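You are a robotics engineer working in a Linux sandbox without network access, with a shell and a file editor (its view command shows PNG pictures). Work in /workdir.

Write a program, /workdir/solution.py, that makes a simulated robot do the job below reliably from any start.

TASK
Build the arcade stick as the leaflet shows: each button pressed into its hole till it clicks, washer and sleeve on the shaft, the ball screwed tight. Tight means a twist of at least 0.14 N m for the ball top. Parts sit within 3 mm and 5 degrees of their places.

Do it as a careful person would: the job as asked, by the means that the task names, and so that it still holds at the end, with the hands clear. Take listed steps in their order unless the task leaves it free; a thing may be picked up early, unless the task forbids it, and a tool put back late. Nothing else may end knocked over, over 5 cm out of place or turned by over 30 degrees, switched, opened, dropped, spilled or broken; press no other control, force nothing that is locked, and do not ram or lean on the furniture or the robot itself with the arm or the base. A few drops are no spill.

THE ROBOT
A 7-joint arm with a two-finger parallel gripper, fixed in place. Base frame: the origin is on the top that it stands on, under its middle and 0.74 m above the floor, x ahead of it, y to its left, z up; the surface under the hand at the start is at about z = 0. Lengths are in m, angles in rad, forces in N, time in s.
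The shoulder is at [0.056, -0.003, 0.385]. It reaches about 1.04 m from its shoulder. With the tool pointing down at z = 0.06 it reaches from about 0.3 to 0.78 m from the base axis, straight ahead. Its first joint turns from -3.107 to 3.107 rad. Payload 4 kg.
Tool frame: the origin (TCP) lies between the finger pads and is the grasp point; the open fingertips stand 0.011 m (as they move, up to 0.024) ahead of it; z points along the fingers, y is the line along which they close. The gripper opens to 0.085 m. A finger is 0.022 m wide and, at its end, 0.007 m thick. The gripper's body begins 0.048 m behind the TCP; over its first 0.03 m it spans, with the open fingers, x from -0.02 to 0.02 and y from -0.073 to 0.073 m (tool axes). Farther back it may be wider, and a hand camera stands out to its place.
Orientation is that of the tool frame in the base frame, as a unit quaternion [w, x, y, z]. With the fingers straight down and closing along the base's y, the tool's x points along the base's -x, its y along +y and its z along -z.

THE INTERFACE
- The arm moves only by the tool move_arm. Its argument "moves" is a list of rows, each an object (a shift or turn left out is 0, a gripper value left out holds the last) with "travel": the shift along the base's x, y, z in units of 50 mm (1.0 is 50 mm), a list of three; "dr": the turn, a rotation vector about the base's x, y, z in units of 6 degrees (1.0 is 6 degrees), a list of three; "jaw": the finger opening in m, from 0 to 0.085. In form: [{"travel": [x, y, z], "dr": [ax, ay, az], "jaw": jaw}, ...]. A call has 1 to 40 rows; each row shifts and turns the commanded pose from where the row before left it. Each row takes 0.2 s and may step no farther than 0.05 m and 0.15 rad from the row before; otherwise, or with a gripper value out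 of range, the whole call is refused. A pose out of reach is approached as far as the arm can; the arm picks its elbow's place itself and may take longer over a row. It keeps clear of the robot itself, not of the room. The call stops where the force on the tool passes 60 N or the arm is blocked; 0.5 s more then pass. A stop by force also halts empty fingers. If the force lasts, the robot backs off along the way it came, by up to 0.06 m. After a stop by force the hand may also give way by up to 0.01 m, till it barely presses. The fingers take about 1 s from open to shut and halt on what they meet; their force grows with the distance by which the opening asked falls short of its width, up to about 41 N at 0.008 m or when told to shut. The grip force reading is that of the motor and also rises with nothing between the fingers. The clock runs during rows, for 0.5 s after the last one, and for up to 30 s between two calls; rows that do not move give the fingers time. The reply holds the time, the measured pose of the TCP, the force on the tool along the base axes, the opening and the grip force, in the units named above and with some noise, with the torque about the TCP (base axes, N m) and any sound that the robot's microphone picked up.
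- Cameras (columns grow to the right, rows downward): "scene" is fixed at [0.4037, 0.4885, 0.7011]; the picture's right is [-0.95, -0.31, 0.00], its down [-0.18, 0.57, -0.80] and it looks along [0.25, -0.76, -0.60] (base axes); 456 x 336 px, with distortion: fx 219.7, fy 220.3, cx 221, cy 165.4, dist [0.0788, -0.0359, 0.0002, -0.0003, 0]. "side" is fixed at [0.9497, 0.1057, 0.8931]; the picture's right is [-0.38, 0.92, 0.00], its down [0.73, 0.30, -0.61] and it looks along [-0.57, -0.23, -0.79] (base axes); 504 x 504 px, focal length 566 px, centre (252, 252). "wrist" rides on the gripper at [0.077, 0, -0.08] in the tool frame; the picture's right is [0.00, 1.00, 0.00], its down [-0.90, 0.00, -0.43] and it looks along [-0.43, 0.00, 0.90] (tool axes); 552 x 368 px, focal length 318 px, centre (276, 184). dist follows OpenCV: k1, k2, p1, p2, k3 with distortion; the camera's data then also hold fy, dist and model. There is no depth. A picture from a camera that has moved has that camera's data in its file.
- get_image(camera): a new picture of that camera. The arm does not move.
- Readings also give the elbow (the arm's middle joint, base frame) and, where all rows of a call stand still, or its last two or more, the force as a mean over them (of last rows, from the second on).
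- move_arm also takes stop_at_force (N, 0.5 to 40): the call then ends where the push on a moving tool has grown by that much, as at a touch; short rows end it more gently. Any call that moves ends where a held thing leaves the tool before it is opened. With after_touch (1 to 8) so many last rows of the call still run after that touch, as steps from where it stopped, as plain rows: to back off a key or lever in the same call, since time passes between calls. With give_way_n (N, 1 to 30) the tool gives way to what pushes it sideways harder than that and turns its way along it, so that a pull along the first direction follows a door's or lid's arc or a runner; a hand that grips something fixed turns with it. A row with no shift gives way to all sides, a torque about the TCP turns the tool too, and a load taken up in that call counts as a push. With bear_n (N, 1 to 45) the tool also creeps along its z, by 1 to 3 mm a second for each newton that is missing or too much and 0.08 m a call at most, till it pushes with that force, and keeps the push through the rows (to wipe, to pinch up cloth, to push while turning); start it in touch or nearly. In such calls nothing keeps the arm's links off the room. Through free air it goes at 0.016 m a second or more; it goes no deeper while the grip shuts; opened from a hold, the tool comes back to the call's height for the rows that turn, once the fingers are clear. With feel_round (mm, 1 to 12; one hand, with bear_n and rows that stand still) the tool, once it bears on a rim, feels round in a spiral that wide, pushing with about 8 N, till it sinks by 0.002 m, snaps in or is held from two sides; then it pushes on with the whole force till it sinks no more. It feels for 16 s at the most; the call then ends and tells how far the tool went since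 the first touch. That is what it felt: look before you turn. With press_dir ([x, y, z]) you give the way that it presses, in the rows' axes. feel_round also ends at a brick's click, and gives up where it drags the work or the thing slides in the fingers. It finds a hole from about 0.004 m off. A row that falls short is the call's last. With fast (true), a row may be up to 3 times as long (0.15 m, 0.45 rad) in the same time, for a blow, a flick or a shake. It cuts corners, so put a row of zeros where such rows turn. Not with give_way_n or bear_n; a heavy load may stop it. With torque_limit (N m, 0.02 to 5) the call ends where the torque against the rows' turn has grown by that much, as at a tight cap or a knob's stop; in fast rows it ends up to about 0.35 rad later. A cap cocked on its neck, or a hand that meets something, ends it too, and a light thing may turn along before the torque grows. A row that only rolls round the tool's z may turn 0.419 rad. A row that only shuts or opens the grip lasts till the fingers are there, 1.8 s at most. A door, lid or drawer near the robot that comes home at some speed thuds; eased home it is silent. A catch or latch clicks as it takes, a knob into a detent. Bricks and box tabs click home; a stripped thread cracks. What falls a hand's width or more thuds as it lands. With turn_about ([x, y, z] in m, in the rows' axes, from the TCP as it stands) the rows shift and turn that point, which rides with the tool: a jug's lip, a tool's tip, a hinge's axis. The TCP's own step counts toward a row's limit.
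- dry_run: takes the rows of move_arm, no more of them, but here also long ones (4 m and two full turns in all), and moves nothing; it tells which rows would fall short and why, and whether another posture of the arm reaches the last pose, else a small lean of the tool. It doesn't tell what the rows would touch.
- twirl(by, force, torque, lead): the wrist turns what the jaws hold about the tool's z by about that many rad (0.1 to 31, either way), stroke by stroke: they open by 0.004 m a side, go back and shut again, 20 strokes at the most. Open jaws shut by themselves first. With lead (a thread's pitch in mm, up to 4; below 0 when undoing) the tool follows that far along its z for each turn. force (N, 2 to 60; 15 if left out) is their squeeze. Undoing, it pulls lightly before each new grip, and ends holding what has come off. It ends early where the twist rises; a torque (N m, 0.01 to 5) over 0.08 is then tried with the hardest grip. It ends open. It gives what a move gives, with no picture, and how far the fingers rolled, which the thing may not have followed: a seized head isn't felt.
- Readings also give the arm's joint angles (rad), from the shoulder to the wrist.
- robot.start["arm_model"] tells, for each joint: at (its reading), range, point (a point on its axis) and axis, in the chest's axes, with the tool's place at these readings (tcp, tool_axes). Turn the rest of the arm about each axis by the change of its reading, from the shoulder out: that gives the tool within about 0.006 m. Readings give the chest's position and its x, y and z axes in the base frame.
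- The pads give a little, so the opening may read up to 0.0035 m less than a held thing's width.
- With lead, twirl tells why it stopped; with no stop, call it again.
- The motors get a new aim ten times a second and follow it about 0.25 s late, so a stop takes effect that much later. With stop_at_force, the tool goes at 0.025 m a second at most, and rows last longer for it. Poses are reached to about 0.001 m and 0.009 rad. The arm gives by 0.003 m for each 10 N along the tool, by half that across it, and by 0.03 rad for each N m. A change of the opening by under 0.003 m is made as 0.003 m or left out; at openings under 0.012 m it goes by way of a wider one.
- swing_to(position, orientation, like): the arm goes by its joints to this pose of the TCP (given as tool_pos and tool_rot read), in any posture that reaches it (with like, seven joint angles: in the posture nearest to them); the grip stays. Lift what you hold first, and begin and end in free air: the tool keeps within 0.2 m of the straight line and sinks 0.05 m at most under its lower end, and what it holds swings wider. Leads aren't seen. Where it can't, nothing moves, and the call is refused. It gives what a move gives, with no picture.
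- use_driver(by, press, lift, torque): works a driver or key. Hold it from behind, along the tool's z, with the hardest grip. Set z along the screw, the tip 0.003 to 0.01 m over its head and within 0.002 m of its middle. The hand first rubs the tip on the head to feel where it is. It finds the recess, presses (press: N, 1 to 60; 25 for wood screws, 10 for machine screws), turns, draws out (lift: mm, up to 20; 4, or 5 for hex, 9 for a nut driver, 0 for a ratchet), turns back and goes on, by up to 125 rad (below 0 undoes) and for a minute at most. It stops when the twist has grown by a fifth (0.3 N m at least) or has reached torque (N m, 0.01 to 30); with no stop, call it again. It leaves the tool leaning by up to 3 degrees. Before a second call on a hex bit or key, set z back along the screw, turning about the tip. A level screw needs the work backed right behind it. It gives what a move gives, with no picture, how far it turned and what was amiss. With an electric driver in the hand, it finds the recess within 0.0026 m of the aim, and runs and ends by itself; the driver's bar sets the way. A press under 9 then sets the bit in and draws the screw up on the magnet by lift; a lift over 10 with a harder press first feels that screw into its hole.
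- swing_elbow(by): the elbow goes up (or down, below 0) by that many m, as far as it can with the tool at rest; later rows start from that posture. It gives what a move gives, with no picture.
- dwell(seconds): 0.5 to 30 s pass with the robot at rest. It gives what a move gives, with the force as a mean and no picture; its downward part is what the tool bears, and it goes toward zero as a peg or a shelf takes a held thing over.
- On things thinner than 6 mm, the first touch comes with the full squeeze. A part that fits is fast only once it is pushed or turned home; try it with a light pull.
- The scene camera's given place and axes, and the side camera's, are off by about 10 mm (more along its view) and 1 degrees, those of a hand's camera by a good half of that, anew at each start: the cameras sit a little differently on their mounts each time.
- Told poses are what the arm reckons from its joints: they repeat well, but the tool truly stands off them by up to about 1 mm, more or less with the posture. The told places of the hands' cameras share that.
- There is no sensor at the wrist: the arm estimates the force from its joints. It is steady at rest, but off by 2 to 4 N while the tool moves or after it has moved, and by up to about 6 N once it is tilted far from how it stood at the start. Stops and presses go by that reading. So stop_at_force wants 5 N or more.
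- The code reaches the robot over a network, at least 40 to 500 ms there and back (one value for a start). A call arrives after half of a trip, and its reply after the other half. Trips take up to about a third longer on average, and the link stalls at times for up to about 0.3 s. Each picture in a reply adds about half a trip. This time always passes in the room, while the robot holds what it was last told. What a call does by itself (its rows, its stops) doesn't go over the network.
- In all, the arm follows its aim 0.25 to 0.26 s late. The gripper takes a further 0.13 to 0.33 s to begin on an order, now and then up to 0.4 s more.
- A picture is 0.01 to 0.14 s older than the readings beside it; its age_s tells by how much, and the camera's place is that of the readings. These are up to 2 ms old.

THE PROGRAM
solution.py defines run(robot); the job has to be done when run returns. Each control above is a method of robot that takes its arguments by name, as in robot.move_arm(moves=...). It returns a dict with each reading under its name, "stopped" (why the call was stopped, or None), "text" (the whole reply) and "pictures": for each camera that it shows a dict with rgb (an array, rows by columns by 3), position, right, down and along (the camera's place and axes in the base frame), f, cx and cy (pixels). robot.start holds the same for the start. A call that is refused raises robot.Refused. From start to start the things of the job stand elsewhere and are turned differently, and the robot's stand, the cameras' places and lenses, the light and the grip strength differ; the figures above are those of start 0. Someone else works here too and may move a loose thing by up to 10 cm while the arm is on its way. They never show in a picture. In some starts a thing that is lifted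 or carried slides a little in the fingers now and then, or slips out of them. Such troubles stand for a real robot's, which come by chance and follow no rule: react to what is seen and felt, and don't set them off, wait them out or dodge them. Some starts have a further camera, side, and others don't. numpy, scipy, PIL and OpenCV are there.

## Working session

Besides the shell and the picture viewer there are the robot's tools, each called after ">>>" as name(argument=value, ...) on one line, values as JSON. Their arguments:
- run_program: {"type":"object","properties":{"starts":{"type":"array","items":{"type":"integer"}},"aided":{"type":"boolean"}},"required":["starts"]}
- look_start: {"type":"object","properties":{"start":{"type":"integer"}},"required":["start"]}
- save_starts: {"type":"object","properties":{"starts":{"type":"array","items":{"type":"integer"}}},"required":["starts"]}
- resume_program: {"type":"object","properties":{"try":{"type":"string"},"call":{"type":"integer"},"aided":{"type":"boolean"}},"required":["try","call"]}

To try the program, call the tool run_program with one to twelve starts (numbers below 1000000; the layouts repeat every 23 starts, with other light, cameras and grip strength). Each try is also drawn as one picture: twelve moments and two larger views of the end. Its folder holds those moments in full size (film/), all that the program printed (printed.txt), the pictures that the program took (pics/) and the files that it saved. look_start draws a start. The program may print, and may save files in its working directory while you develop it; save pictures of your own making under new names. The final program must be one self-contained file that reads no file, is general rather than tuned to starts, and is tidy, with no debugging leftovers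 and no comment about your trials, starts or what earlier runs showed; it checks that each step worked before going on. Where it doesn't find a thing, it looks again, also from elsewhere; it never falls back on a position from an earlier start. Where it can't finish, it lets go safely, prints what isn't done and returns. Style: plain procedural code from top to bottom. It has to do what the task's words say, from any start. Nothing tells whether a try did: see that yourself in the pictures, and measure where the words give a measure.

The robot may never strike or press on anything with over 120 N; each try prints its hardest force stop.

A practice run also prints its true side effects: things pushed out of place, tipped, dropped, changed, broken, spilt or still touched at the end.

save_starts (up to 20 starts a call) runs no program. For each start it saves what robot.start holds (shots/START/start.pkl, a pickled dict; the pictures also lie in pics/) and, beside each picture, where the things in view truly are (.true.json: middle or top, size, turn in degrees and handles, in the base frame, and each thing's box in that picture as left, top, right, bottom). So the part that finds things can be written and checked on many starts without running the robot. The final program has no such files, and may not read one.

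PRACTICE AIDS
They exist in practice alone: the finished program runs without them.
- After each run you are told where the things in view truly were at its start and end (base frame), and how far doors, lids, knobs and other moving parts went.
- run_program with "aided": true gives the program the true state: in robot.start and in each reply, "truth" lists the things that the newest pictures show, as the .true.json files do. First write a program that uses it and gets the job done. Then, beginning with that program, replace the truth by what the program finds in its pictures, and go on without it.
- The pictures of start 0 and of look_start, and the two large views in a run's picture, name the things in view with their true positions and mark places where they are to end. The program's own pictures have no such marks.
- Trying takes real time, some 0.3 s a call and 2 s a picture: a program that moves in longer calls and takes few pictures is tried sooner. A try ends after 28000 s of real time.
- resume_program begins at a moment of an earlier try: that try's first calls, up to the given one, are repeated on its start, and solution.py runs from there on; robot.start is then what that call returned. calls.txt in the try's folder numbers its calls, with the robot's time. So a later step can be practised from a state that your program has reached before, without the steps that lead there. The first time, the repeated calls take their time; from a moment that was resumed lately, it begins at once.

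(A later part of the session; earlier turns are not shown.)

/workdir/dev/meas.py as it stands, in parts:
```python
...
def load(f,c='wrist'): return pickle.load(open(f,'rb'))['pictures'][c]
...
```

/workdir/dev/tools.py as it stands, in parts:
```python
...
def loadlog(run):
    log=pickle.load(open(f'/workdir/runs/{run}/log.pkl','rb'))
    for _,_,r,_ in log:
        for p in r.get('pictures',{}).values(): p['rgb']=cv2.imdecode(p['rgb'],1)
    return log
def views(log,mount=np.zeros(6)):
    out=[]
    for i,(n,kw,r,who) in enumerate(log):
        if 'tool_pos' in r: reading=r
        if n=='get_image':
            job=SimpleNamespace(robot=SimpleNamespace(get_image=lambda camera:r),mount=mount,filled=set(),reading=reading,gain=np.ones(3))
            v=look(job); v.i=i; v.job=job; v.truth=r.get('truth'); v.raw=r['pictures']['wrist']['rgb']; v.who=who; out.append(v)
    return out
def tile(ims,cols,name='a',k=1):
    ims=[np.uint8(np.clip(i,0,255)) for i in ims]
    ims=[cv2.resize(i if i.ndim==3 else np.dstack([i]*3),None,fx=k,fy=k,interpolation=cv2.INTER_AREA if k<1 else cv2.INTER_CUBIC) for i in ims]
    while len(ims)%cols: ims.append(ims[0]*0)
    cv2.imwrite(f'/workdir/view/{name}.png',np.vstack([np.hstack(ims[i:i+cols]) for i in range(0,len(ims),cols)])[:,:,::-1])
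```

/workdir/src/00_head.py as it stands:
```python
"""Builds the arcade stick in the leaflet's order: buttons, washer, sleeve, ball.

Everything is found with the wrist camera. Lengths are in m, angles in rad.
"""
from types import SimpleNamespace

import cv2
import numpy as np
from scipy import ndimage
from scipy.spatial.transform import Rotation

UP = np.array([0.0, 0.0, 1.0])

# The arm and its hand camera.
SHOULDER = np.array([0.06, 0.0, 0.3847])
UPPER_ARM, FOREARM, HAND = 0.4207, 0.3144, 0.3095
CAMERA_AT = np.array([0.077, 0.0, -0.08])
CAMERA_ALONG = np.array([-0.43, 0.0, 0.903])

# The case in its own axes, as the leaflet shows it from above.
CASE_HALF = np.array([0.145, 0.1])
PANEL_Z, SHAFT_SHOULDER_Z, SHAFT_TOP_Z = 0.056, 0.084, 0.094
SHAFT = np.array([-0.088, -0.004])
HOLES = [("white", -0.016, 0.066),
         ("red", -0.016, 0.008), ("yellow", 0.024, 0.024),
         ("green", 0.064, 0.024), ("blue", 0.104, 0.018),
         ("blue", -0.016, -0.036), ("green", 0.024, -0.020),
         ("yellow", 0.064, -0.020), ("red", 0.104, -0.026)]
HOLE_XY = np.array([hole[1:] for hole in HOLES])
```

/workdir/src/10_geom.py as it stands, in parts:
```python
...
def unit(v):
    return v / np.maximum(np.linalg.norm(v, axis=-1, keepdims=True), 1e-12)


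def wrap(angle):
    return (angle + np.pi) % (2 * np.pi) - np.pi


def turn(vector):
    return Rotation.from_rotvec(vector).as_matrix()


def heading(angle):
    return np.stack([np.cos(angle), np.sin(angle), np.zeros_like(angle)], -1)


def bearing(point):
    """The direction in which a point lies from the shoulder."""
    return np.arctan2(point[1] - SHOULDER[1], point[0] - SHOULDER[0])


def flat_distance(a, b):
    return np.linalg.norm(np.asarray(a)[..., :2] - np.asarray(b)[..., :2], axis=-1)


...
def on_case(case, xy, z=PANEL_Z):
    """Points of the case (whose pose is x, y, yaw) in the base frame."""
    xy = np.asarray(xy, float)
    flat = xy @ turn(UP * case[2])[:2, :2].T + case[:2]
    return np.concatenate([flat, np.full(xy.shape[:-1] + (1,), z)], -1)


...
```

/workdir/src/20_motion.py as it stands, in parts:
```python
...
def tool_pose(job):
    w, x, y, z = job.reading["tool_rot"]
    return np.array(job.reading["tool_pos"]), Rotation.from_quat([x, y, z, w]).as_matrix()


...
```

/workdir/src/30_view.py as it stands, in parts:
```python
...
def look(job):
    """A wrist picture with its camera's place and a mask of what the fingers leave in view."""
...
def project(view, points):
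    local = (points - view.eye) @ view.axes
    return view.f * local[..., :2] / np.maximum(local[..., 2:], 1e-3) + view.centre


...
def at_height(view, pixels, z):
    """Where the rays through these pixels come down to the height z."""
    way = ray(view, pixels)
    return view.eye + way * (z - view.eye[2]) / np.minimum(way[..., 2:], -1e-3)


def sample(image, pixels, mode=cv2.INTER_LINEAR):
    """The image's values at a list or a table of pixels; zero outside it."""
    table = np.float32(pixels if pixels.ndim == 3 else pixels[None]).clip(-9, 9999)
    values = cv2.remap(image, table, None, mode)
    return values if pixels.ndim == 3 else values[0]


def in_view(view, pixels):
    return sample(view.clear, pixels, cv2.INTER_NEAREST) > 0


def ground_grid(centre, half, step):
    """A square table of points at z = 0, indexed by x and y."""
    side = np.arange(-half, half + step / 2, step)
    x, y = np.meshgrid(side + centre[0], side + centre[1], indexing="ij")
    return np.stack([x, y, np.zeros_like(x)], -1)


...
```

View /workdir/start0/pics/000_side.png

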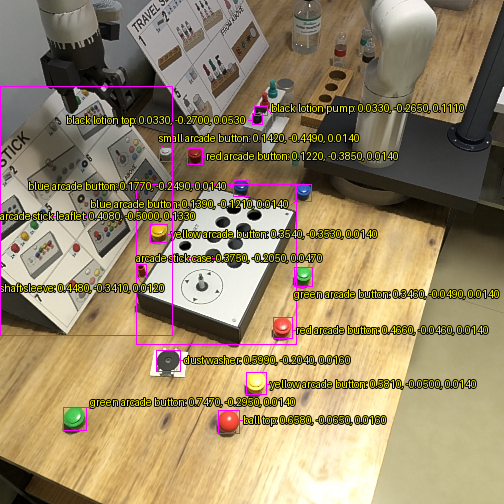

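```bash
cd /workdir && cat > dev/a.py <<'E'
from tools import *
log=loadlog('009_start1')
V=views(log,np.array([.0012,-.0021,.0050,.0007,.0002,.0047]))
tile([v.raw for v in V],3)
print(len(V))
print(json.dumps(V[5].truth)[:3000])
E
cd dev && python a.py; ls ../shots/1 ../shots/1/pics; cat ../dev/base.py
```

```text
10
[{"name": "arcade stick case", "centre": [0.541, 0.192, 0.047], "size": [0.29, 0.2, 0.094], "yaw": -133.0, "tilt": 0, "foot_top_z": [0.0, 0.094]}, {"name": "dust washer", "centre": [0.767, 0.369, 0.016], "size": [0.04, 0.04, 0.003], "yaw": -56.0, "tilt": 0, "foot_top_z": [0.014, 0.017]}, {"name": "shaft sleeve", "centre": [0.592, 0.401, 0.012], "size": [0.014, 0.014, 0.024], "yaw": 23.0, "tilt": 0, "foot_top_z": [0.0, 0.025]}, {"name": "red arcade button", "centre": [0.366, 0.08, 0.014], "size": [0.033, 0.033, 0.029], "yaw": -1.0, "tilt": 0, "foot_top_z": [0.0, 0.029]}, {"name": "yellow arcade button", "centre": [0.671, 0.386, 0.014], "size": [0.033, 0.033, 0.029], "yaw": 40.0, "tilt": 0, "foot_top_z": [0.0, 0.029]}, {"name": "green arcade button", "centre": [0.546, -0.008, 0.014], "size": [0.033, 0.033, 0.029], "yaw": 135.0, "tilt": 0, "foot_top_z": [0.0, 0.029]}, {"name": "blue arcade button", "centre": [0.481, -0.05, 0.014], "size": [0.033, 0.033, 0.029], "yaw": -116.0, "tilt": 0, "foot_top_z": [0.0, 0.029]}, {"name": "blue arcade button", "centre": [0.394, 0.303, 0.014], "size": [0.033, 0.033, 0.029], "yaw": -45.0, "tilt": 0, "foot_top_z": [0.0, 0.029]}, {"name": "green arcade button", "centre": [0.617, 0.461, 0.014], "size": [0.033, 0.033, 0.029], "yaw": 176.0, "tilt": 0, "foot_top_z": [0.0, 0.029]}, {"name": "yellow arcade button", "centre": [0.3, 0.245, 0.014], "size": [0.033, 0.033, 0.029], "yaw": -114.0, "tilt": 0, "foot_top_z": [0.0, 0.029]}, {"name":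 "red arcade button", "centre": [0.399, -0.03, 0.014], "size": [0.033, 0.033, 0.029], "yaw": 130.0, "tilt": 0, "foot_top_z": [0.0, 0.029]}, {"name": "small arcade button", "centre": [0.428, 0.039, 0.014], "size": [0.027, 0.027, 0.029], "yaw": -174.0, "tilt": 0, "foot_top_z": [0.0, 0.029]}, {"name": "ball top", "centre": [0.819, 0.236, 0.016], "size": [0.035, 0.035, 0.032], "yaw": -80.0, "tilt": 0, "foot_top_z": [0.0, 0.032]}, {"name": "black lotion pump", "centre": [0.352, -0.093, 0.111], "handles": [[0.356, -0.097, 0.116]], "moves": "slides", "axis": [0.0, 0.0, -1.0], "now": -0.0, "shut_open": [0.0, 0.006]}, {"name": "teal cover", "centre": [0.297, -0.014, 0.014], "size": [0.019, 0.018, 0.028], "yaw": -45.0, "tilt": 0, "foot_top_z": [0.0, 0.029]}, {"name": "black lotion top", "centre": [0.356, -0.097, 0.053], "size": [0.023, 0.023, 0.092], "yaw": 135.0, "tilt": 0, "foot_top_z": [0.007, 0.099]}]
../shots/1:
pics
start.pkl

../shots/1/pics:
000_scene.json
000_scene.png
000_scene.true.json
000_side.json
000_side.png
000_side.true.json
000_wrist.json
000_wrist.png
000_wrist.true.json
import numpy as np, cv2, pickle
from scipy.spatial.transform import Rotation as Rot

class S: pass
def rot_of(q): return Rot.from_quat([q[1],q[2],q[3],q[0]]).as_matrix()
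def quat_of(R):
    q=Rot.from_matrix(R).as_quat(); return [q[3],q[0],q[1],q[2]]
def down(yaw,pitch=0.0):
    return Rot.from_euler('z',yaw).as_matrix()@Rot.from_euler('y',pitch).as_matrix()@np.diag([-1.,1,-1])
def note(r,tag=''):
    S.r=r
    print(tag,'t=%.1f'%r['time'],'pos',r['tool_pos'],'F',r['contact_force'],'T',r['torque'],'w',r['gripper_width'],'g',r['grasp_force'],r['stopped'] or '',r['joint angles'] if tag=='swing' or 'q' in tag else '')
    ex=[l for l in r['text'].split('\n') if l.split(':')[0] not in('time','tool_pos','tool_rot','contact_force','torque','gripper_width','grasp_force','joint angles','elbow','chest position','chest axes',"joints allow a turn about the tool's z of")]
    if ex: print('    ',ex)
    return r
def rows_to(p0,R0,p1,R1,step=0.045,ang=0.14):
    d=np.array(p1)-p0; rv=Rot.from_matrix(R1@R0.T).as_rotvec()
    n=max(1,int(np.ceil(max(np.linalg.norm(d)/step,np.linalg.norm(rv)/ang))))
    return [dict(travel=list(d/n/0.05),dr=list(np.degrees(rv)/n/6)) for _ in range(n)]
def go(robot,p,R=None,jaw=None,tag='go',step=0.045,**kw):
    p0=np.array(S.r['tool_pos']);R0=rot_of(S.r['tool_rot'])
    rows=rows_to(p0,R0,p,R0 if R is None else R,step)
    if jaw is not None: rows[0]['jaw']=jaw
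    for i in range(0,len(rows),40): r=note(robot.move_arm(moves=rows[i:i+40],**kw),tag)
    return r
def snap(robot,name,cam='wrist'):
    r=robot.get_image(camera=cam)
    pickle.dump(r,open(name+'.pkl','wb'))
    return r
def fk(q):
    m=S.model; R=np.eye(3); t=np.zeros(3); pts=[]; axs=[]
    for i in range(7):
        a=np.array(m['axis'][i]); a=a/np.linalg.norm(a); p=np.array(m['point'][i])
        pts.append(R@p+t+S.chest); axs.append(R@a)
        Ri=Rot.from_rotvec(a*(q[i]-m['at'][i])).as_matrix()
        t=R@(p-Ri@p)+t; R=R@Ri
    return R@np.array(m['tcp'])+t+S.chest, R@np.array(m['tool_axes']).T, np.array(pts), np.array(axs)
def init(robot):
    S.r=robot.start
    if 'arm_model' in robot.start:
        S.model=robot.start['arm_model']; S.chest=np.array(robot.start['chest position'])
SH=np.array([0.06,0,0.3847]);L1,L2,L3=0.4207,0.3144,0.3095
def wrap(a): return (a+np.pi)%(2*np.pi)-np.pi
def ik(p,R):
    w=np.array(p)-L3*R[:,2]-SH; d=np.linalg.norm(w); q1=np.arctan2(w[1],w[0])
    q4=np.arccos(np.clip((d*d-L1*L1-L2*L2)/(2*L1*L2),-1,1))
    q2=np.arctan2(np.hypot(w[0],w[1]),w[2])-np.arctan2(L2*np.sin(q4),L1+L2*np.cos(q4))
    M=Rot.from_euler('ZY',[q1,q2+q4]).as_matrix().T@R@np.diag([-1.,-1,1])
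    a,b,c=Rot.from_matrix(M).as_euler('ZYZ')
    return [q1,q2,0,q4,-a,b,-c]
def swing(robot,p,R,tag='swing'):
    return note(robot.swing_to(position=list(map(float,p)),orientation=quat_of(R),like=list(map(float,ik(p,R)))),tag)
CAM=np.array([0.077,0,-0.08]); AL=np.array([-0.43,0,0.903])
def viewpose(c,R,dist): return np.array(c)-R@AL*dist-R@CAM
def truth(name,k=0): return [t for t in S.r['truth'] if t['name']==name][k]

def tip(w): return 0.011+np.sqrt(0.0575**2-(0.037-(0.085-w)/2)**2)-0.044
def step(robot,d=(0,0,0),jaw=None,tag='step',n=1,**kw):
    rows=[dict(travel=[x/0.05/n for x in d]) for _ in range(n)]
    if jaw is not None: rows[0]['jaw']=jaw
    return note(robot.move_arm(moves=rows,**kw),tag)
def az(p): return np.arctan2(p[1],p[0]-0.06)
HOLES=np.array([[-16,66],[-16,8],[24,24],[64,24],[104,18],[-16,-36],[24,-20],[64,-20],[104,-26],[-88,-4]])/1000
def hole(k):
    t=truth('arcade stick case'); a=np.radians(t['yaw']);c,s=np.cos(a),np.sin(a)
    return np.array(t['centre'][:2])+np.array([[c,-s],[s,c]])@HOLES[k]
def show(name):
    print('      ',[(t['centre'],t['yaw'],t['tilt'],t['foot_top_z']) for t in S.r['truth'] if t['name']==name])
```

View /workdir/view/a.png

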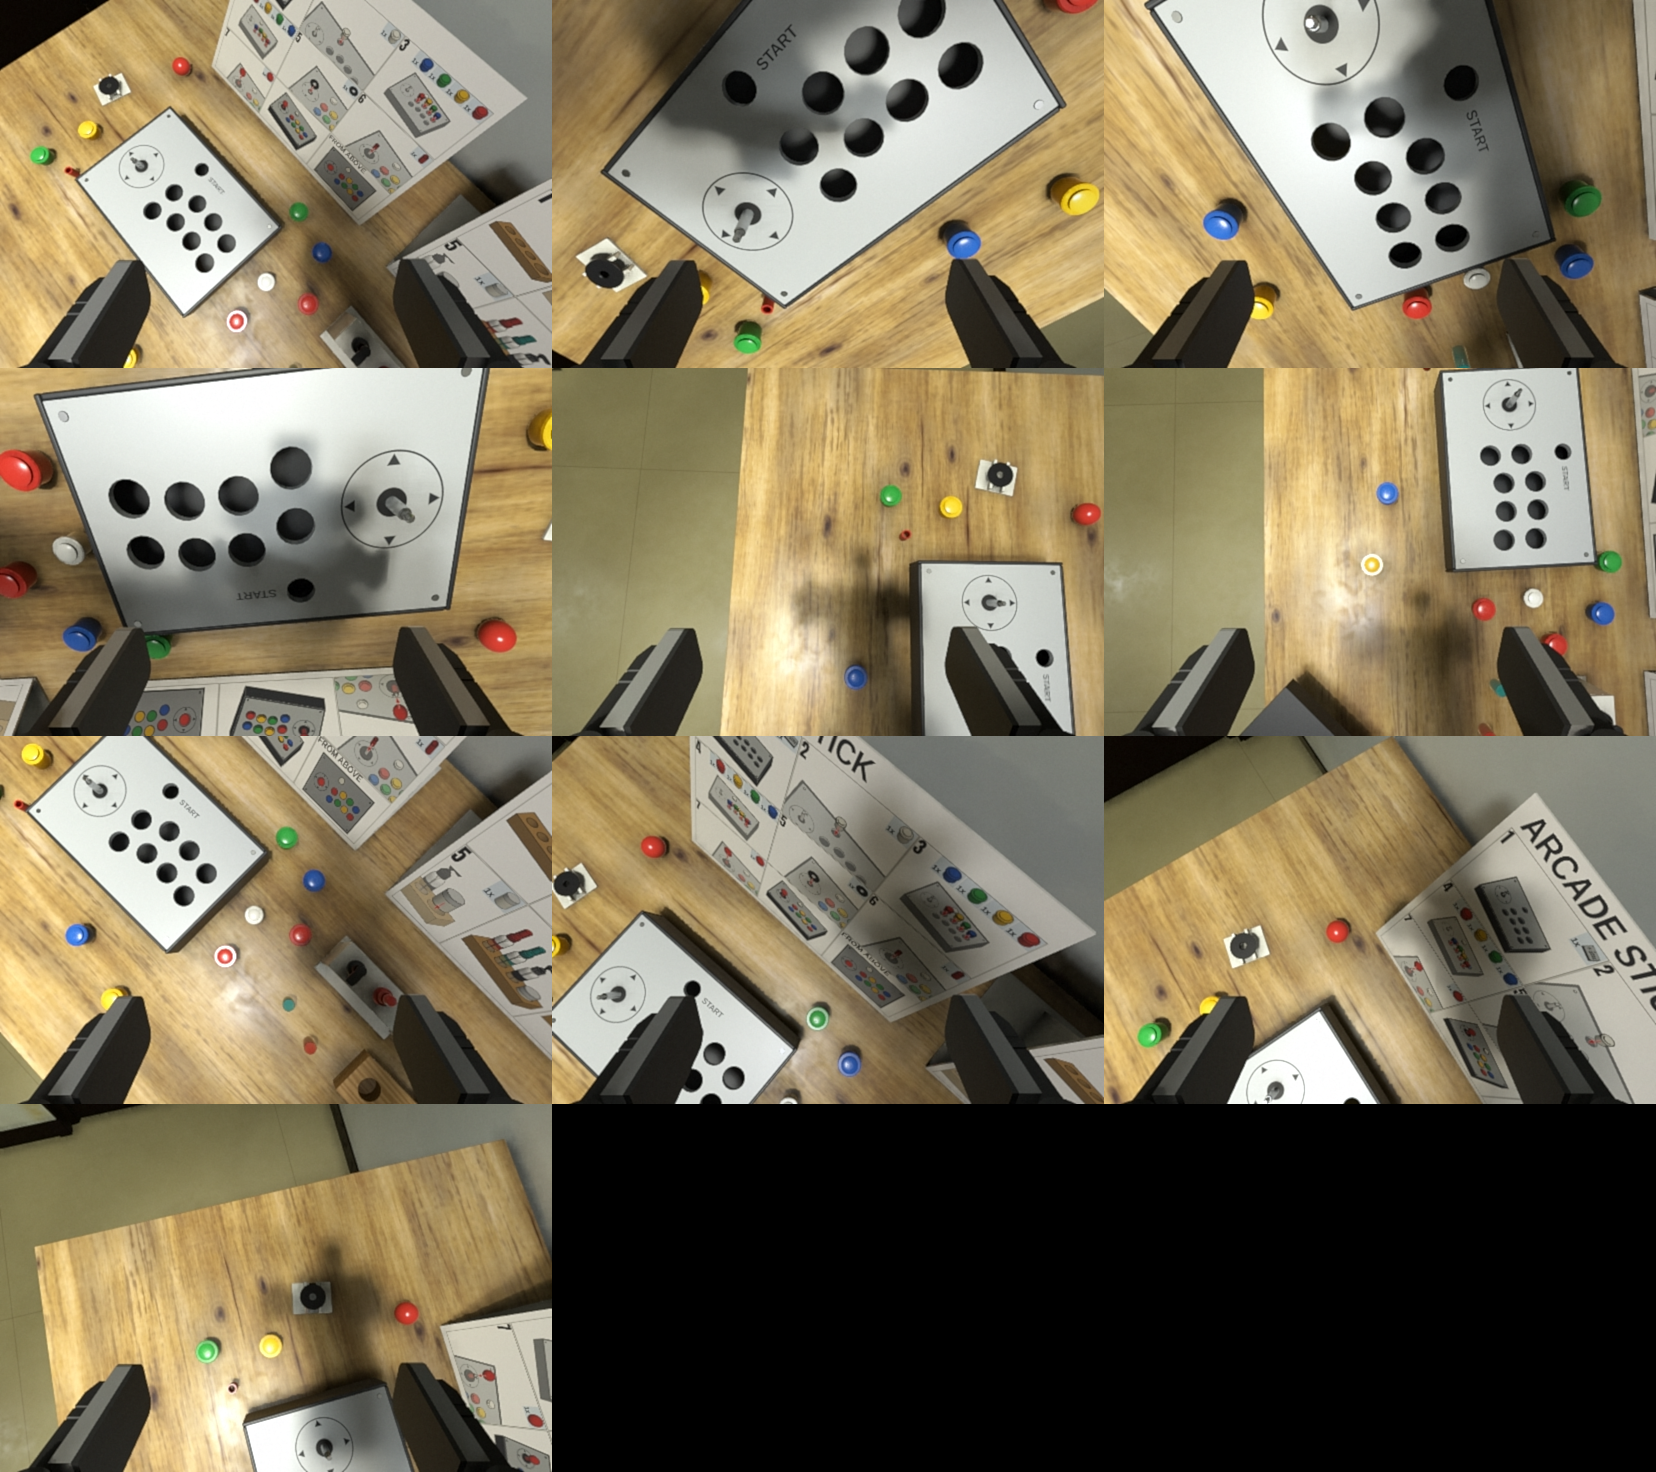

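```bash
cd /workdir && cat >> dev/tools.py <<'E'
M0=np.array([-.0041,.0028,-.004,.0017,-.0041,.002])
def oldview(path,width=0.085,mount=M0):
    r=pickle.load(open('/workdir/runs/'+path+'.pkl','rb')); p=r['pictures']['wrist']
    C=np.array([p['right'],p['down'],p['along']]).T
    T=np.array([[0,1,0],[-.903,0,-.43],[-.43,0,.903]]).T
    R=Rotation.from_matrix(C@T.T); x,y,z,w=R.as_quat()
    reading=dict(tool_pos=np.array(p['position'])-R.apply(CAMERA_AT),tool_rot=[w,x,y,z],gripper_width=width)
    job=SimpleNamespace(robot=SimpleNamespace(get_image=lambda camera:r),mount=mount,filled=set(),reading=reading,gain=np.ones(3),held=None)
    v=look(job); v.job=job; v.truth=r.get('truth'); v.raw=p['rgb']; return v
E
cat > dev/a.py <<'E'
from tools import *
names=['006_start0/red_open','006_start0/red_up','006_start0/red_near','006_start0/small_a','007_start0/dust_shut','007_start0/dust_near','007_start0/shaft_near','007_start0/ball_near']
V=[oldview(n) for n in names]
ims=[]
for n,v in zip(names,V):
    ims.append(v.raw[168:368,176:376] if 'small' not in n else v.raw[84:284,176:376])
tile(ims,4,k=2)
E
cd dev && python a.py; ls ../runs/006_start0 ../runs/004_start0
```

```text
../runs/004_start0:
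ball0_a.pkl
ball0_b.pkl
calls.txt
case0.pkl
case1.pkl
case2.pkl
case3.pkl
case4.pkl
case5.pkl
case6.pkl
case7.pkl
case8.pkl
film
film.png
hand0.pkl
hand1.pkl
hand2.pkl
pics
printed.txt
red0_a.pkl
red0_b.pkl
shaft0_a.pkl
shaft0_b.pkl
sleeve0_a.pkl
sleeve0_b.pkl
small0_a.pkl
small0_b.pkl
solution.py
washer0_a.pkl
washer0_b.pkl
washer1_a.pkl
washer1_b.pkl

../runs/006_start0:
ball_a.pkl
ball_b.pkl
calls.txt
film
film.png
pics
printed.txt
red_a.pkl
red_b.pkl
red_done.pkl
red_in.pkl
red_let.pkl
red_near.pkl
red_open.pkl
red_over.pkl
red_shut.pkl
red_up.pkl
shaft_a.pkl
shaft_b.pkl
small_a.pkl
small_b.pkl
solution.py
```

View /workdir/view/a.png

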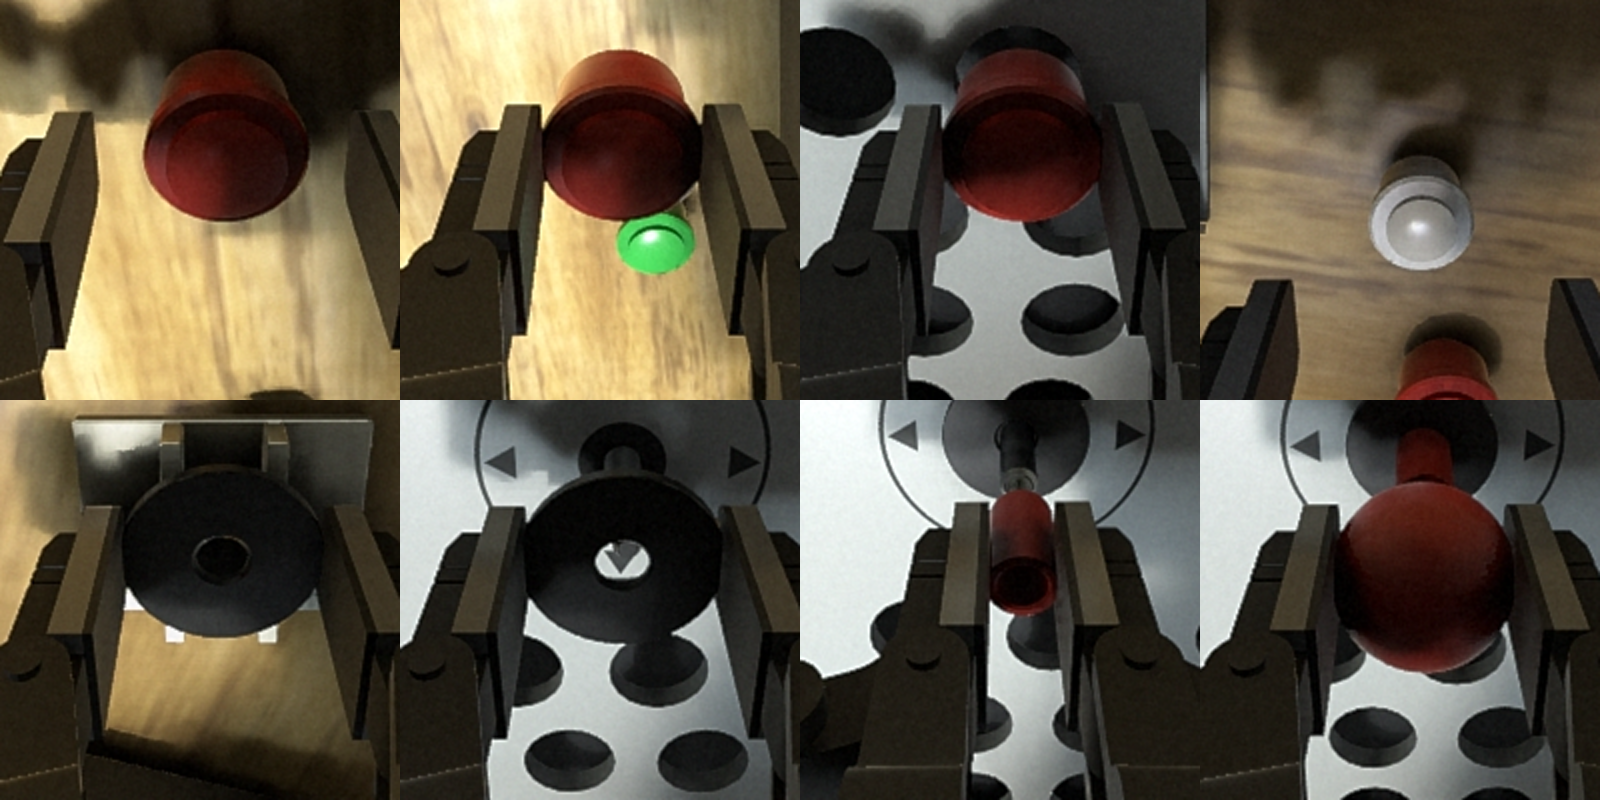

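```bash
cd /workdir && cat >> src/00_head.py <<'E'

# The parts as stacked cylinders (radius, from, to, measured from the foot), and their bores.
SHAPES = {"button": [(0.01425, 0.0, 0.020), (0.0165, 0.020, 0.024), (0.012, 0.024, 0.0275)],
          "small": [(0.01125, 0.0, 0.020), (0.0135, 0.020, 0.024), (0.0095, 0.024, 0.0275)],
          "washer": [(0.020, 0.0, 0.003)],
          "sleeve": [(0.007, 0.0, 0.0245)],
          "ball": [(0.0175, 0.0, 0.0323)]}
BORE = {"washer": 0.0055, "sleeve": 0.005}
MIDDLE = {"button": 0.02, "small": 0.02, "washer": 0.0015, "sleeve": 0.01225, "ball": 0.0148}
RADIUS = {kind: max(piece[0] for piece in shape) for kind, shape in SHAPES.items()}
KINDS = {"white": ["small"], "red": ["button", "ball", "sleeve"], "yellow": ["button"],
         "green": ["button"], "blue": ["button"], "black": ["washer"]}
WASHER_REST_Z = 0.014
E
cat > src/50_parts.py <<'E'


# ---------------------------------------------------------------- seeing the parts

def tint(job, view, colour):
    """How much each pixel has this colour, from 0 to 1."""
    rgb = view.rgb * np.float32(job.gain)
    red, green, blue = cv2.split(rgb)
    high = np.maximum(np.maximum(red, green), blue) + 4
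    if colour in ("white", "black"):
        vivid = (high - 4 - np.minimum(np.minimum(red, green), blue)) / high
        bright = high / cv2.blur(high, (91, 91))
        if colour == "white":
            lead = np.minimum(0.22 - vivid, (bright - 0.6) / 2)
        else:
            lead = np.minimum(0.38 - vivid, (0.7 - bright) / 2)
    elif colour == "red":
        lead = (red - np.maximum(green, blue)) / high - 0.42
    elif colour == "yellow":
        lead = (np.minimum(red, green) - blue) / high - 0.46
    elif colour == "green":
        lead = (green - np.maximum(red, blue)) / high - 0.2
    else:
        lead = (blue - np.maximum(red, green)) / high - 0.2
    return np.clip(0.5 + lead / 0.16, 0, 1)


def meets(shape, points, ways):
    """Whether rays, given in a part's own axes, run through that part."""
    hit = np.zeros(points.shape[:-1], bool)
    x, y, z, dx, dy, dz = *np.moveaxis(points, -1, 0), *np.moveaxis(ways, -1, 0)
    nearest = -(x * dx + y * dy) / (dx * dx + dy * dy + 1e-9)
    for radius, low, high in shape:
        ends = (low + 1e-4 - z) / (dz + 1e-9), (high - 1e-4 - z) / (dz + 1e-9)
        t = np.clip(nearest, np.maximum(np.minimum(*ends), 0), np.maximum(*ends))
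        hit |= (t > 0) & ((x + t * dx) ** 2 + (y + t * dy) ** 2 < (radius - 1e-4) ** 2)
    return hit


def outline(kind, centres, axes, eye):
    """The edges of a part at several poses as seen from eye.

    Gives their points, outward normals, and lengths on the silhouette and inside it.
    """
    ring = heading(np.arange(24) * np.pi / 12)
    if kind == "ball":
        axes = unit(eye - centres)
    side = unit(np.cross(axes, eye - centres + [1e-5, 2e-5, 0]))
    frames = np.stack([np.cross(side, axes), side, axes], 1)
    if kind == "ball":
        normals = ring @ frames
        lengths = np.ones(normals.shape[:2])
        return centres[:, None] + RADIUS[kind] * 1.008 * normals, normals, lengths, 0 * lengths
    shape = np.array(SHAPES[kind]) - [0, MIDDLE[kind], MIDDLE[kind]]
    eyes = np.einsum("hij,hj->hi", frames, eye - centres)[:, None]
    every = np.ones((len(centres), 1, 1))
    points, tangents, outward = [], [], []
    for radius, low, high in list(shape) + ([[BORE[kind], *shape[0, 1:]]] if kind in BORE else []):
        for z, facing in ((low, -UP), (high, UP)):
            points.append(every * (radius * ring + UP * z))
            tangents.append(every * np.cross(UP, ring) * radius * np.pi / 12)
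            outward.append(every * (ring + facing))
        levels = np.arange(low + 0.0015, high, 0.004)[:, None] * UP
        for sign in (-1, 1):
            limb = heading(sign * np.arccos(np.minimum(radius / (eyes[..., 0] + 1e-4), 1)))
            points.append(radius * limb + levels)
            tangents.append(every * (0.004 * UP + 0 * levels))
            outward.append(limb + 0 * levels)
    points, tangents, outward = (np.float32(np.hstack(rows)) for rows in (points, tangents, outward))
    ways = unit(np.float32(eyes) - points)
    across = np.cross(tangents, ways)
    lengths = np.linalg.norm(across, axis=-1) * ~meets(shape, points, ways)
    normals = unit(across) * np.sign((across * outward).sum(-1, keepdims=True))
    inner = meets(shape, points, -ways)
    return centres[:, None] + points @ frames, normals @ frames, lengths * ~inner, lengths * inner


def likeness(view, layers, kind, centres, axes, slack):
    """How well a view shows a part at each pose, from 0 to about 1, give or take slack m."""
    points, normals, outer, inner = outline(kind, centres, axes, view.eye)
    pixels = project(view, points)
    across = unit(project(view, points + 1e-4 * normals) - pixels)
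    across *= max(1.2, slack * view.f / np.linalg.norm(centres[0] - view.eye))
    inside, outside = sample(layers, pixels - across), sample(layers, pixels + across)
    shown = in_view(view, pixels + 1.5 * across)
    contrast = np.linalg.norm((inside - outside)[..., :3], axis=-1)
    edge = contrast / (contrast + 0.2)
    match = (edge + inside[..., 3] * (1 - 0.7 * outside[..., 3])) / 2
    seen = np.maximum((outer * shown).sum(1), 0.4 * outer.sum(1))
    return ((match * outer * shown).sum(1) + 0.25 * ((edge - 0.4) * inner * shown).sum(1)) / seen


def fit_part(job, views, part, shifts, tilts=()):
    """The part at the pose near its own that suits the views best, with a score.

    shifts and tilts are the directions, and about how far, its centre and its axis may be off.
    """
    layers = [np.dstack([np.log(view.rgb + 8), tint(job, view, part.colour)]) for view in views]
    basis = np.array([[*shift, 0, 0, 0] for shift in shifts] + [[0, 0, 0, *tilt] for tilt in tilts])
    count = len(basis)
    noise = np.random.default_rng(0).normal(size=(4 + 2 * count, 20 * count, count))
    best, spread = np.zeros(count), np.eye(count)
    for draw in noise:
        trials = np.vstack([best, best + draw @ spread.T])
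        poses = np.concatenate([part.centre, part.axis]) + trials @ basis
        slack = 0.6 * poses[:, :3].std(0).max()
        scores = sum(likeness(view, layer, part.kind, poses[:, :3], unit(poses[:, 3:]), slack)
                     for view, layer in zip(views, layers)) / len(views)
        chosen = trials[np.argsort(0.003 * (trials ** 2).sum(1) - scores)[:4 * count]]
        scatter = (chosen - best).T @ (chosen - best) / len(chosen)
        best, spread = chosen.mean(0), np.linalg.cholesky(0.7 * scatter + 0.1 * spread @ spread.T)
    pose = np.concatenate([part.centre, part.axis]) + best @ basis
    centre, axis = pose[:3], unit(pose[3:])
    score = np.mean([likeness(view, layer, part.kind, centre[None], axis[None], 0)
                     for view, layer in zip(views, layers)])
    return new_part(part.kind, part.colour, centre, axis, score)


def new_part(kind, colour, centre, axis=UP, score=0.0):
    return SimpleNamespace(kind=kind, colour=colour, centre=centre, axis=axis, score=score)


def white_balance(job, views):
    """Sets the colour gains so that the panel looks neutral."""
    spots = on_case(job.case, [[x, y] for x in np.arange(-0.12, 0.13, 0.02) for y in (-0.085, -0.07, 0.088)])
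    colours = np.vstack([sample(view.rgb, project(view, spots))[in_view(view, project(view, spots))]
                         for view in views])
    colours = colours[(colours.max(1) < 245) & (colours.min(1) > 50)]
    if len(colours):
        job.gain = np.median(colours.mean(1, keepdims=True) / colours, 0)
E
cat >> dev/tools.py <<'E'
MOUNTS={'009_start1':[.0012,-.0021,.0050,.0007,.0002,.0047],'009_start4':[-.0063,.0045,.0071,-.0059,-.0030,-.0023],'009_start14':[-.0028,.0023,.0138,-.0038,-.0038,-.0004],'009_start20':[.0032,-.0001,-.0010,-.0060,-.0105,.0041]}
def true_parts(truth):
    out=[]
    for t in truth or []:
        n=t['name']
        kc={'dust washer':('washer','black'),'shaft sleeve':('sleeve','red'),'ball top':('ball','red'),'small arcade button':('small','white')}.get(n) or (('button',n.split()[0]) if n.endswith('arcade button') else None)
        if kc:
            p=new_part(*kc,np.array([*t['centre'][:2],t['foot_top_z'][0]+MIDDLE[kc[0]]])); p.t=t; out.append(p)
    return out
def true_case(truth):
    for t in truth or []:
        if t['name']=='arcade stick case': return np.array([*t['centre'][:2],np.radians(t['yaw']),PANEL_Z])
def crop(v,part,size=200,span=0.06,draw=True):
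    c=project(v,part.centre); k=size/(span*v.f/np.linalg.norm(part.centre-v.eye))
    M=np.array([[k,0,size/2-k*c[0]],[0,k,size/2-k*c[1]]]); im=cv2.warpAffine(v.raw,M,(size,size),flags=cv2.INTER_CUBIC)
    im=np.uint8(255*(im/255)**0.75)
    if draw:
        P,N,o,i=outline(part.kind,part.centre[None],part.axis[None],v.eye); px=project(v,P[0])*k+M[:,2]
        for p,a,b in zip(px,o[0],i[0]):
            if a>0 or b>0: cv2.circle(im,tuple(np.int32(p*8)),6,(0,255,255) if a>0 else (255,0,255),-1,cv2.LINE_AA,3)
    cv2.putText(im,'%s %.2f'%(part.kind,part.score),(2,12),0,0.45,(255,255,255),1,cv2.LINE_AA)
    return im
E
cat > dev/a.py <<'E'
from tools import *
names=['006_start0/'+n for n in 'red_a red_b ball_a ball_b shaft_a shaft_b small_a small_b'.split()]+['004_start0/washer0_a','004_start0/washer1_b']
V=[oldview(n) for n in names]
job=V[0].job; C=[oldview('004_start0/case%d'%i) for i in range(3)]; job.case=true_case(C[0].truth); white_balance(job,C); print(job.gain)
ims=[]
for n,v in zip(names,V):
    P=true_parts(v.truth); p=min(P,key=lambda p:np.linalg.norm(project(v,p.centre)-v.centre))
    s=n[11:]
    for kind in KINDS[p.colour]:
        t=time.time()
        c=at_height(v,project(v,p.centre),MIDDLE[kind]+(0.014 if kind=='washer' else 0))
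        q=fit_part(job,[v],new_part(kind,p.colour,c+[.003,-.002,0]),np.eye(3)[:2]*0.004)
        s+=' | %s %.2f'%(kind,q.score)
        if kind==p.kind:
            s+=' %s %.2fs'%(np.round((q.centre-p.centre)*1000,1),time.time()-t); ims.append(crop(v,q))
            t=time.time();q=fit_part(job,[v],q,np.eye(3)*0.004,np.eye(3)[:2]*0.2); s+=' free %.2f %s %s %.2fs'%(q.score,np.round((q.centre-p.centre)*1000,1),np.round(q.axis[:2],2),time.time()-t)
    print(s)
for n,w in [('006_start0/red_shut',.033),('006_start0/red_up',.033),('006_start0/red_over',.033),('006_start0/red_near',.033)]+[('007_start0/'+a+b,w) for a,w in (('dust_',.04),('shaft_',.0136),('ball_',.0345)) for b in ('shut','over','near')]:
    v=oldview(n,w); pos,R=tool_pose(v.job); p=min(true_parts(v.truth),key=lambda p:np.linalg.norm(p.centre-pos))
    q=fit_part(job,[v],p,R.T*np.array([[.003],[.0005],[.003]]),[R[:,0]*0.1]); ims.append(crop(v,q))
    print(n[11:],'%.2f'%q.score,np.round((q.centre-pos)@R*1000,1),np.round((p.centre-pos)@R*1000,1),np.round(q.axis@R,3))
tile(ims,6)
E
cd dev && python a.py
```

```text
[1.0177 0.9832 0.998 ]
red_a | button 0.83 [ 1.2 -0.4 -0. ] 0.02s free 0.91 [-0.  -0.5 -2. ] [0.01 0.06] 0.06s | ball 0.63 | sleeve 0.55
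red_b | button 0.70 [-0.1 -0.8  0. ] 0.02s free 0.82 [ 1.8 -5.6 -3.9] [-0.01  0.05] 0.06s | ball 0.54 | sleeve 0.46
ball_a | button 0.69 | ball 0.74 [ 1.7 -1.1  0. ] 0.00s free 0.78 [-0.4 -1.  -3.3] [-0.01  0.  ] 0.01s | sleeve 0.54
ball_b | button 0.51 | ball 0.74 [ 1.1 -1.8  0. ] 0.00s free 0.83 [ 2.  -5.2 -2.8] [-0.02  0.01] 0.01s | sleeve 0.45
shaft_a | button 0.33 | ball 0.32 | sleeve 0.76 [ 0.7 -0.2  0. ] 0.01s free 0.84 [-2.2 -0.4 -5.6] [ 0.01 -0.  ] 0.04s
shaft_b | button 0.34 | ball 0.33 | sleeve 0.74 [-0.2 -0.6  0. ] 0.01s free 0.90 [ 2.6 -4.7 -2.9] [-0.16  0.25] 0.04s
small_a | small 0.73 [ 0.6  0.3 -0. ] 0.02s free 0.77 [-0.4  3.7 -6. ] [ 0.17 -0.25] 0.06s
small_b | small 0.46 [ 1.  -0.4 -0. ] 0.02s free 0.49 [-0.   0.5 -0.3] [-0.02  0.06] 0.06s
washer0_a | washer 0.58 [ 0.5 -1.6  0. ] 0.01s free 0.61 [ 1.6 -3.5  0.9] [-0.03 -0.21] 0.04s
washer1_b | washer 0.80 [ 1.3 -0.7 -0. ] 0.01s free 0.86 [ 0.2 -0.8 -1.6] [-0.03  0.  ] 0.04s
red_shut 0.81 [-5.1 -0.3 28.6] [-2.3 -0.9 23.6] [ 0.002 -0.002 -1.   ]
red_up 0.85 [-5.4 -0.1 30. ] [-2.  -0.8 23.3] [ 0.098 -0.002 -0.995]
red_over 0.85 [-4.1 -0.4 27.8] [-2.2 -1.  24. ] [ 0.055 -0.002 -0.998]
red_near 0.80 [-4.8 -0.4 28.3] [-1.4 -0.9 23.2] [ 0.042 -0.002 -0.999]
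dust_shut 0.80 [-2.7 -0.3 21.4] [-0.7 -1.1 19.2] [-0.054 -0.002 -0.999]
dust_over 0.84 [-2.3 -0.  19.7] [-0.7 -0.9 17.6] [-0.003 -0.001 -1.   ]
dust_near 0.86 [-2.  -0.3 18.9] [-1.3 -1.  17.4] [-0.059 -0.001 -0.998]
shaft_shut 0.71 [-2.8 -0.  25.1] [-3.1  0.1 24.5] [-0.026 -0.009 -1.   ]
shaft_over 0.87 [-4.2  0.3 26.1] [-2.5 -0.4 24. ] [ 0.045 -0.001 -0.999]
shaft_near 0.82 [-4.7 -0.3 27.4] [-3.3 -0.9 24.2] [-0.003 -0.001 -1.   ]
ball_shut 0.70 [ 1.1 -0.4 12.7] [-1.5 -1.6 13.9] [ 0.016 -0.    -1.   ]
ball_over 0.73 [-2.9 -0.2 16.5] [-0.7 -1.2 14.2] [ 0.037 -0.001 -0.999]
ball_near 0.68 [-2.4 -0.  16.1] [-0.8 -0.6 14. ] [ 0.024 -0.001 -1.   ]
```

View /workdir/view/a.png

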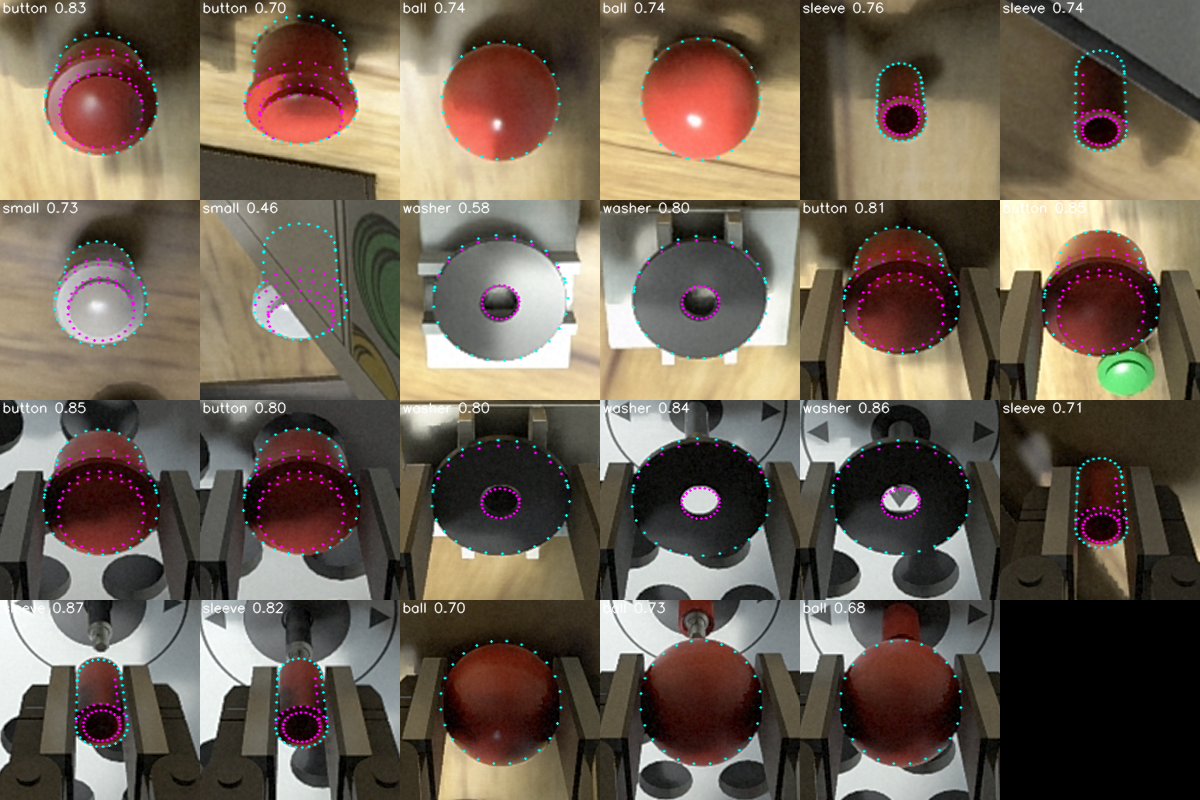

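```bash
cd /workdir && cat > dev/a.py <<'E'
from tools import *
ims=[]
for n in ['004_start0/washer0_a','004_start0/washer0_b','004_start0/washer1_a','004_start0/washer1_b']:
    v=oldview(n); p=[p for p in true_parts(v.truth) if p.kind=='washer'][0]
    print(p.t)
    yaw=np.arctan2(*v.axes[1::-1,0]); print(np.degrees(yaw))
    for z in (0.003,0.014):
        g=ground_grid([0,0],0.04,0.0002)[:400,:400]@turn(UP*np.radians(p.t['yaw'])).T+[*p.centre[:2],z]
        im=sample(v.raw,project(v,g),cv2.INTER_CUBIC).copy()
        im[::50,::2]=(255,0,0); im[::2,::50]=(255,0,0)
        ims.append(im)
tile(ims[::2]+ims[1::2],4,k=0.8)
import json
for s in range(23):
    T={}
    for f in glob.glob(f'../shots/{s}/pics/*.true.json'):
        d=json.load(open(f)); d=d if isinstance(d,list) else d.get('things',d)
        for t in d: T[t['name']]=t
    t=T.get('dust washer')
    if t: print(s,round(float(flat_distance(t['centre'],SHOULDER)),2),round(np.degrees(wrap(2*(np.radians(t['yaw'])-bearing(t['centre'])))/2)),end=' | ')
E
cd dev && python a.py
```

```text
{'name': 'dust washer', 'centre': [0.599, -0.204, 0.016], 'size': [0.04, 0.04, 0.003], 'yaw': -71.0, 'tilt': 0, 'foot_top_z': [0.014, 0.017]}
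-161.3197651414669
{'name': 'dust washer', 'centre': [0.599, -0.204, 0.016], 'size': [0.04, 0.04, 0.003], 'yaw': -71.0, 'tilt': 0, 'foot_top_z': [0.014, 0.017]}
-161.32924477804283
{'name': 'dust washer', 'centre': [0.599, -0.204, 0.016], 'size': [0.04, 0.04, 0.003], 'yaw': -71.0, 'tilt': 0, 'foot_top_z': [0.014, 0.017]}
-71.36716716554459
{'name': 'dust washer', 'centre': [0.599, -0.204, 0.016], 'size': [0.04, 0.04, 0.003], 'yaw': -71.0, 'tilt': 0, 'foot_top_z': [0.014, 0.017]}
-71.67927352288645
0 0.58 -50 | 1 0.8 -84 | 2 0.77 -62 | 3 0.64 -60 | 4 0.85 -58 | 5 0.66 -31 | 6 0.9 -61 | 7 0.76 -65 | 8 0.71 -46 | 9 0.74 -77 | 10 0.75 -49 | 11 0.78 -89 | 12 0.65 -61 | 13 0.81 -50 | 14 0.17 27 | 15 0.69 -83 | 16 0.64 -71 | 17 0.64 -65 | 18 0.65 -73 | 19 0.72 -67 | 20 0.71 -74 | 21 0.76 -66 | 22 0.75 -89 | 
```

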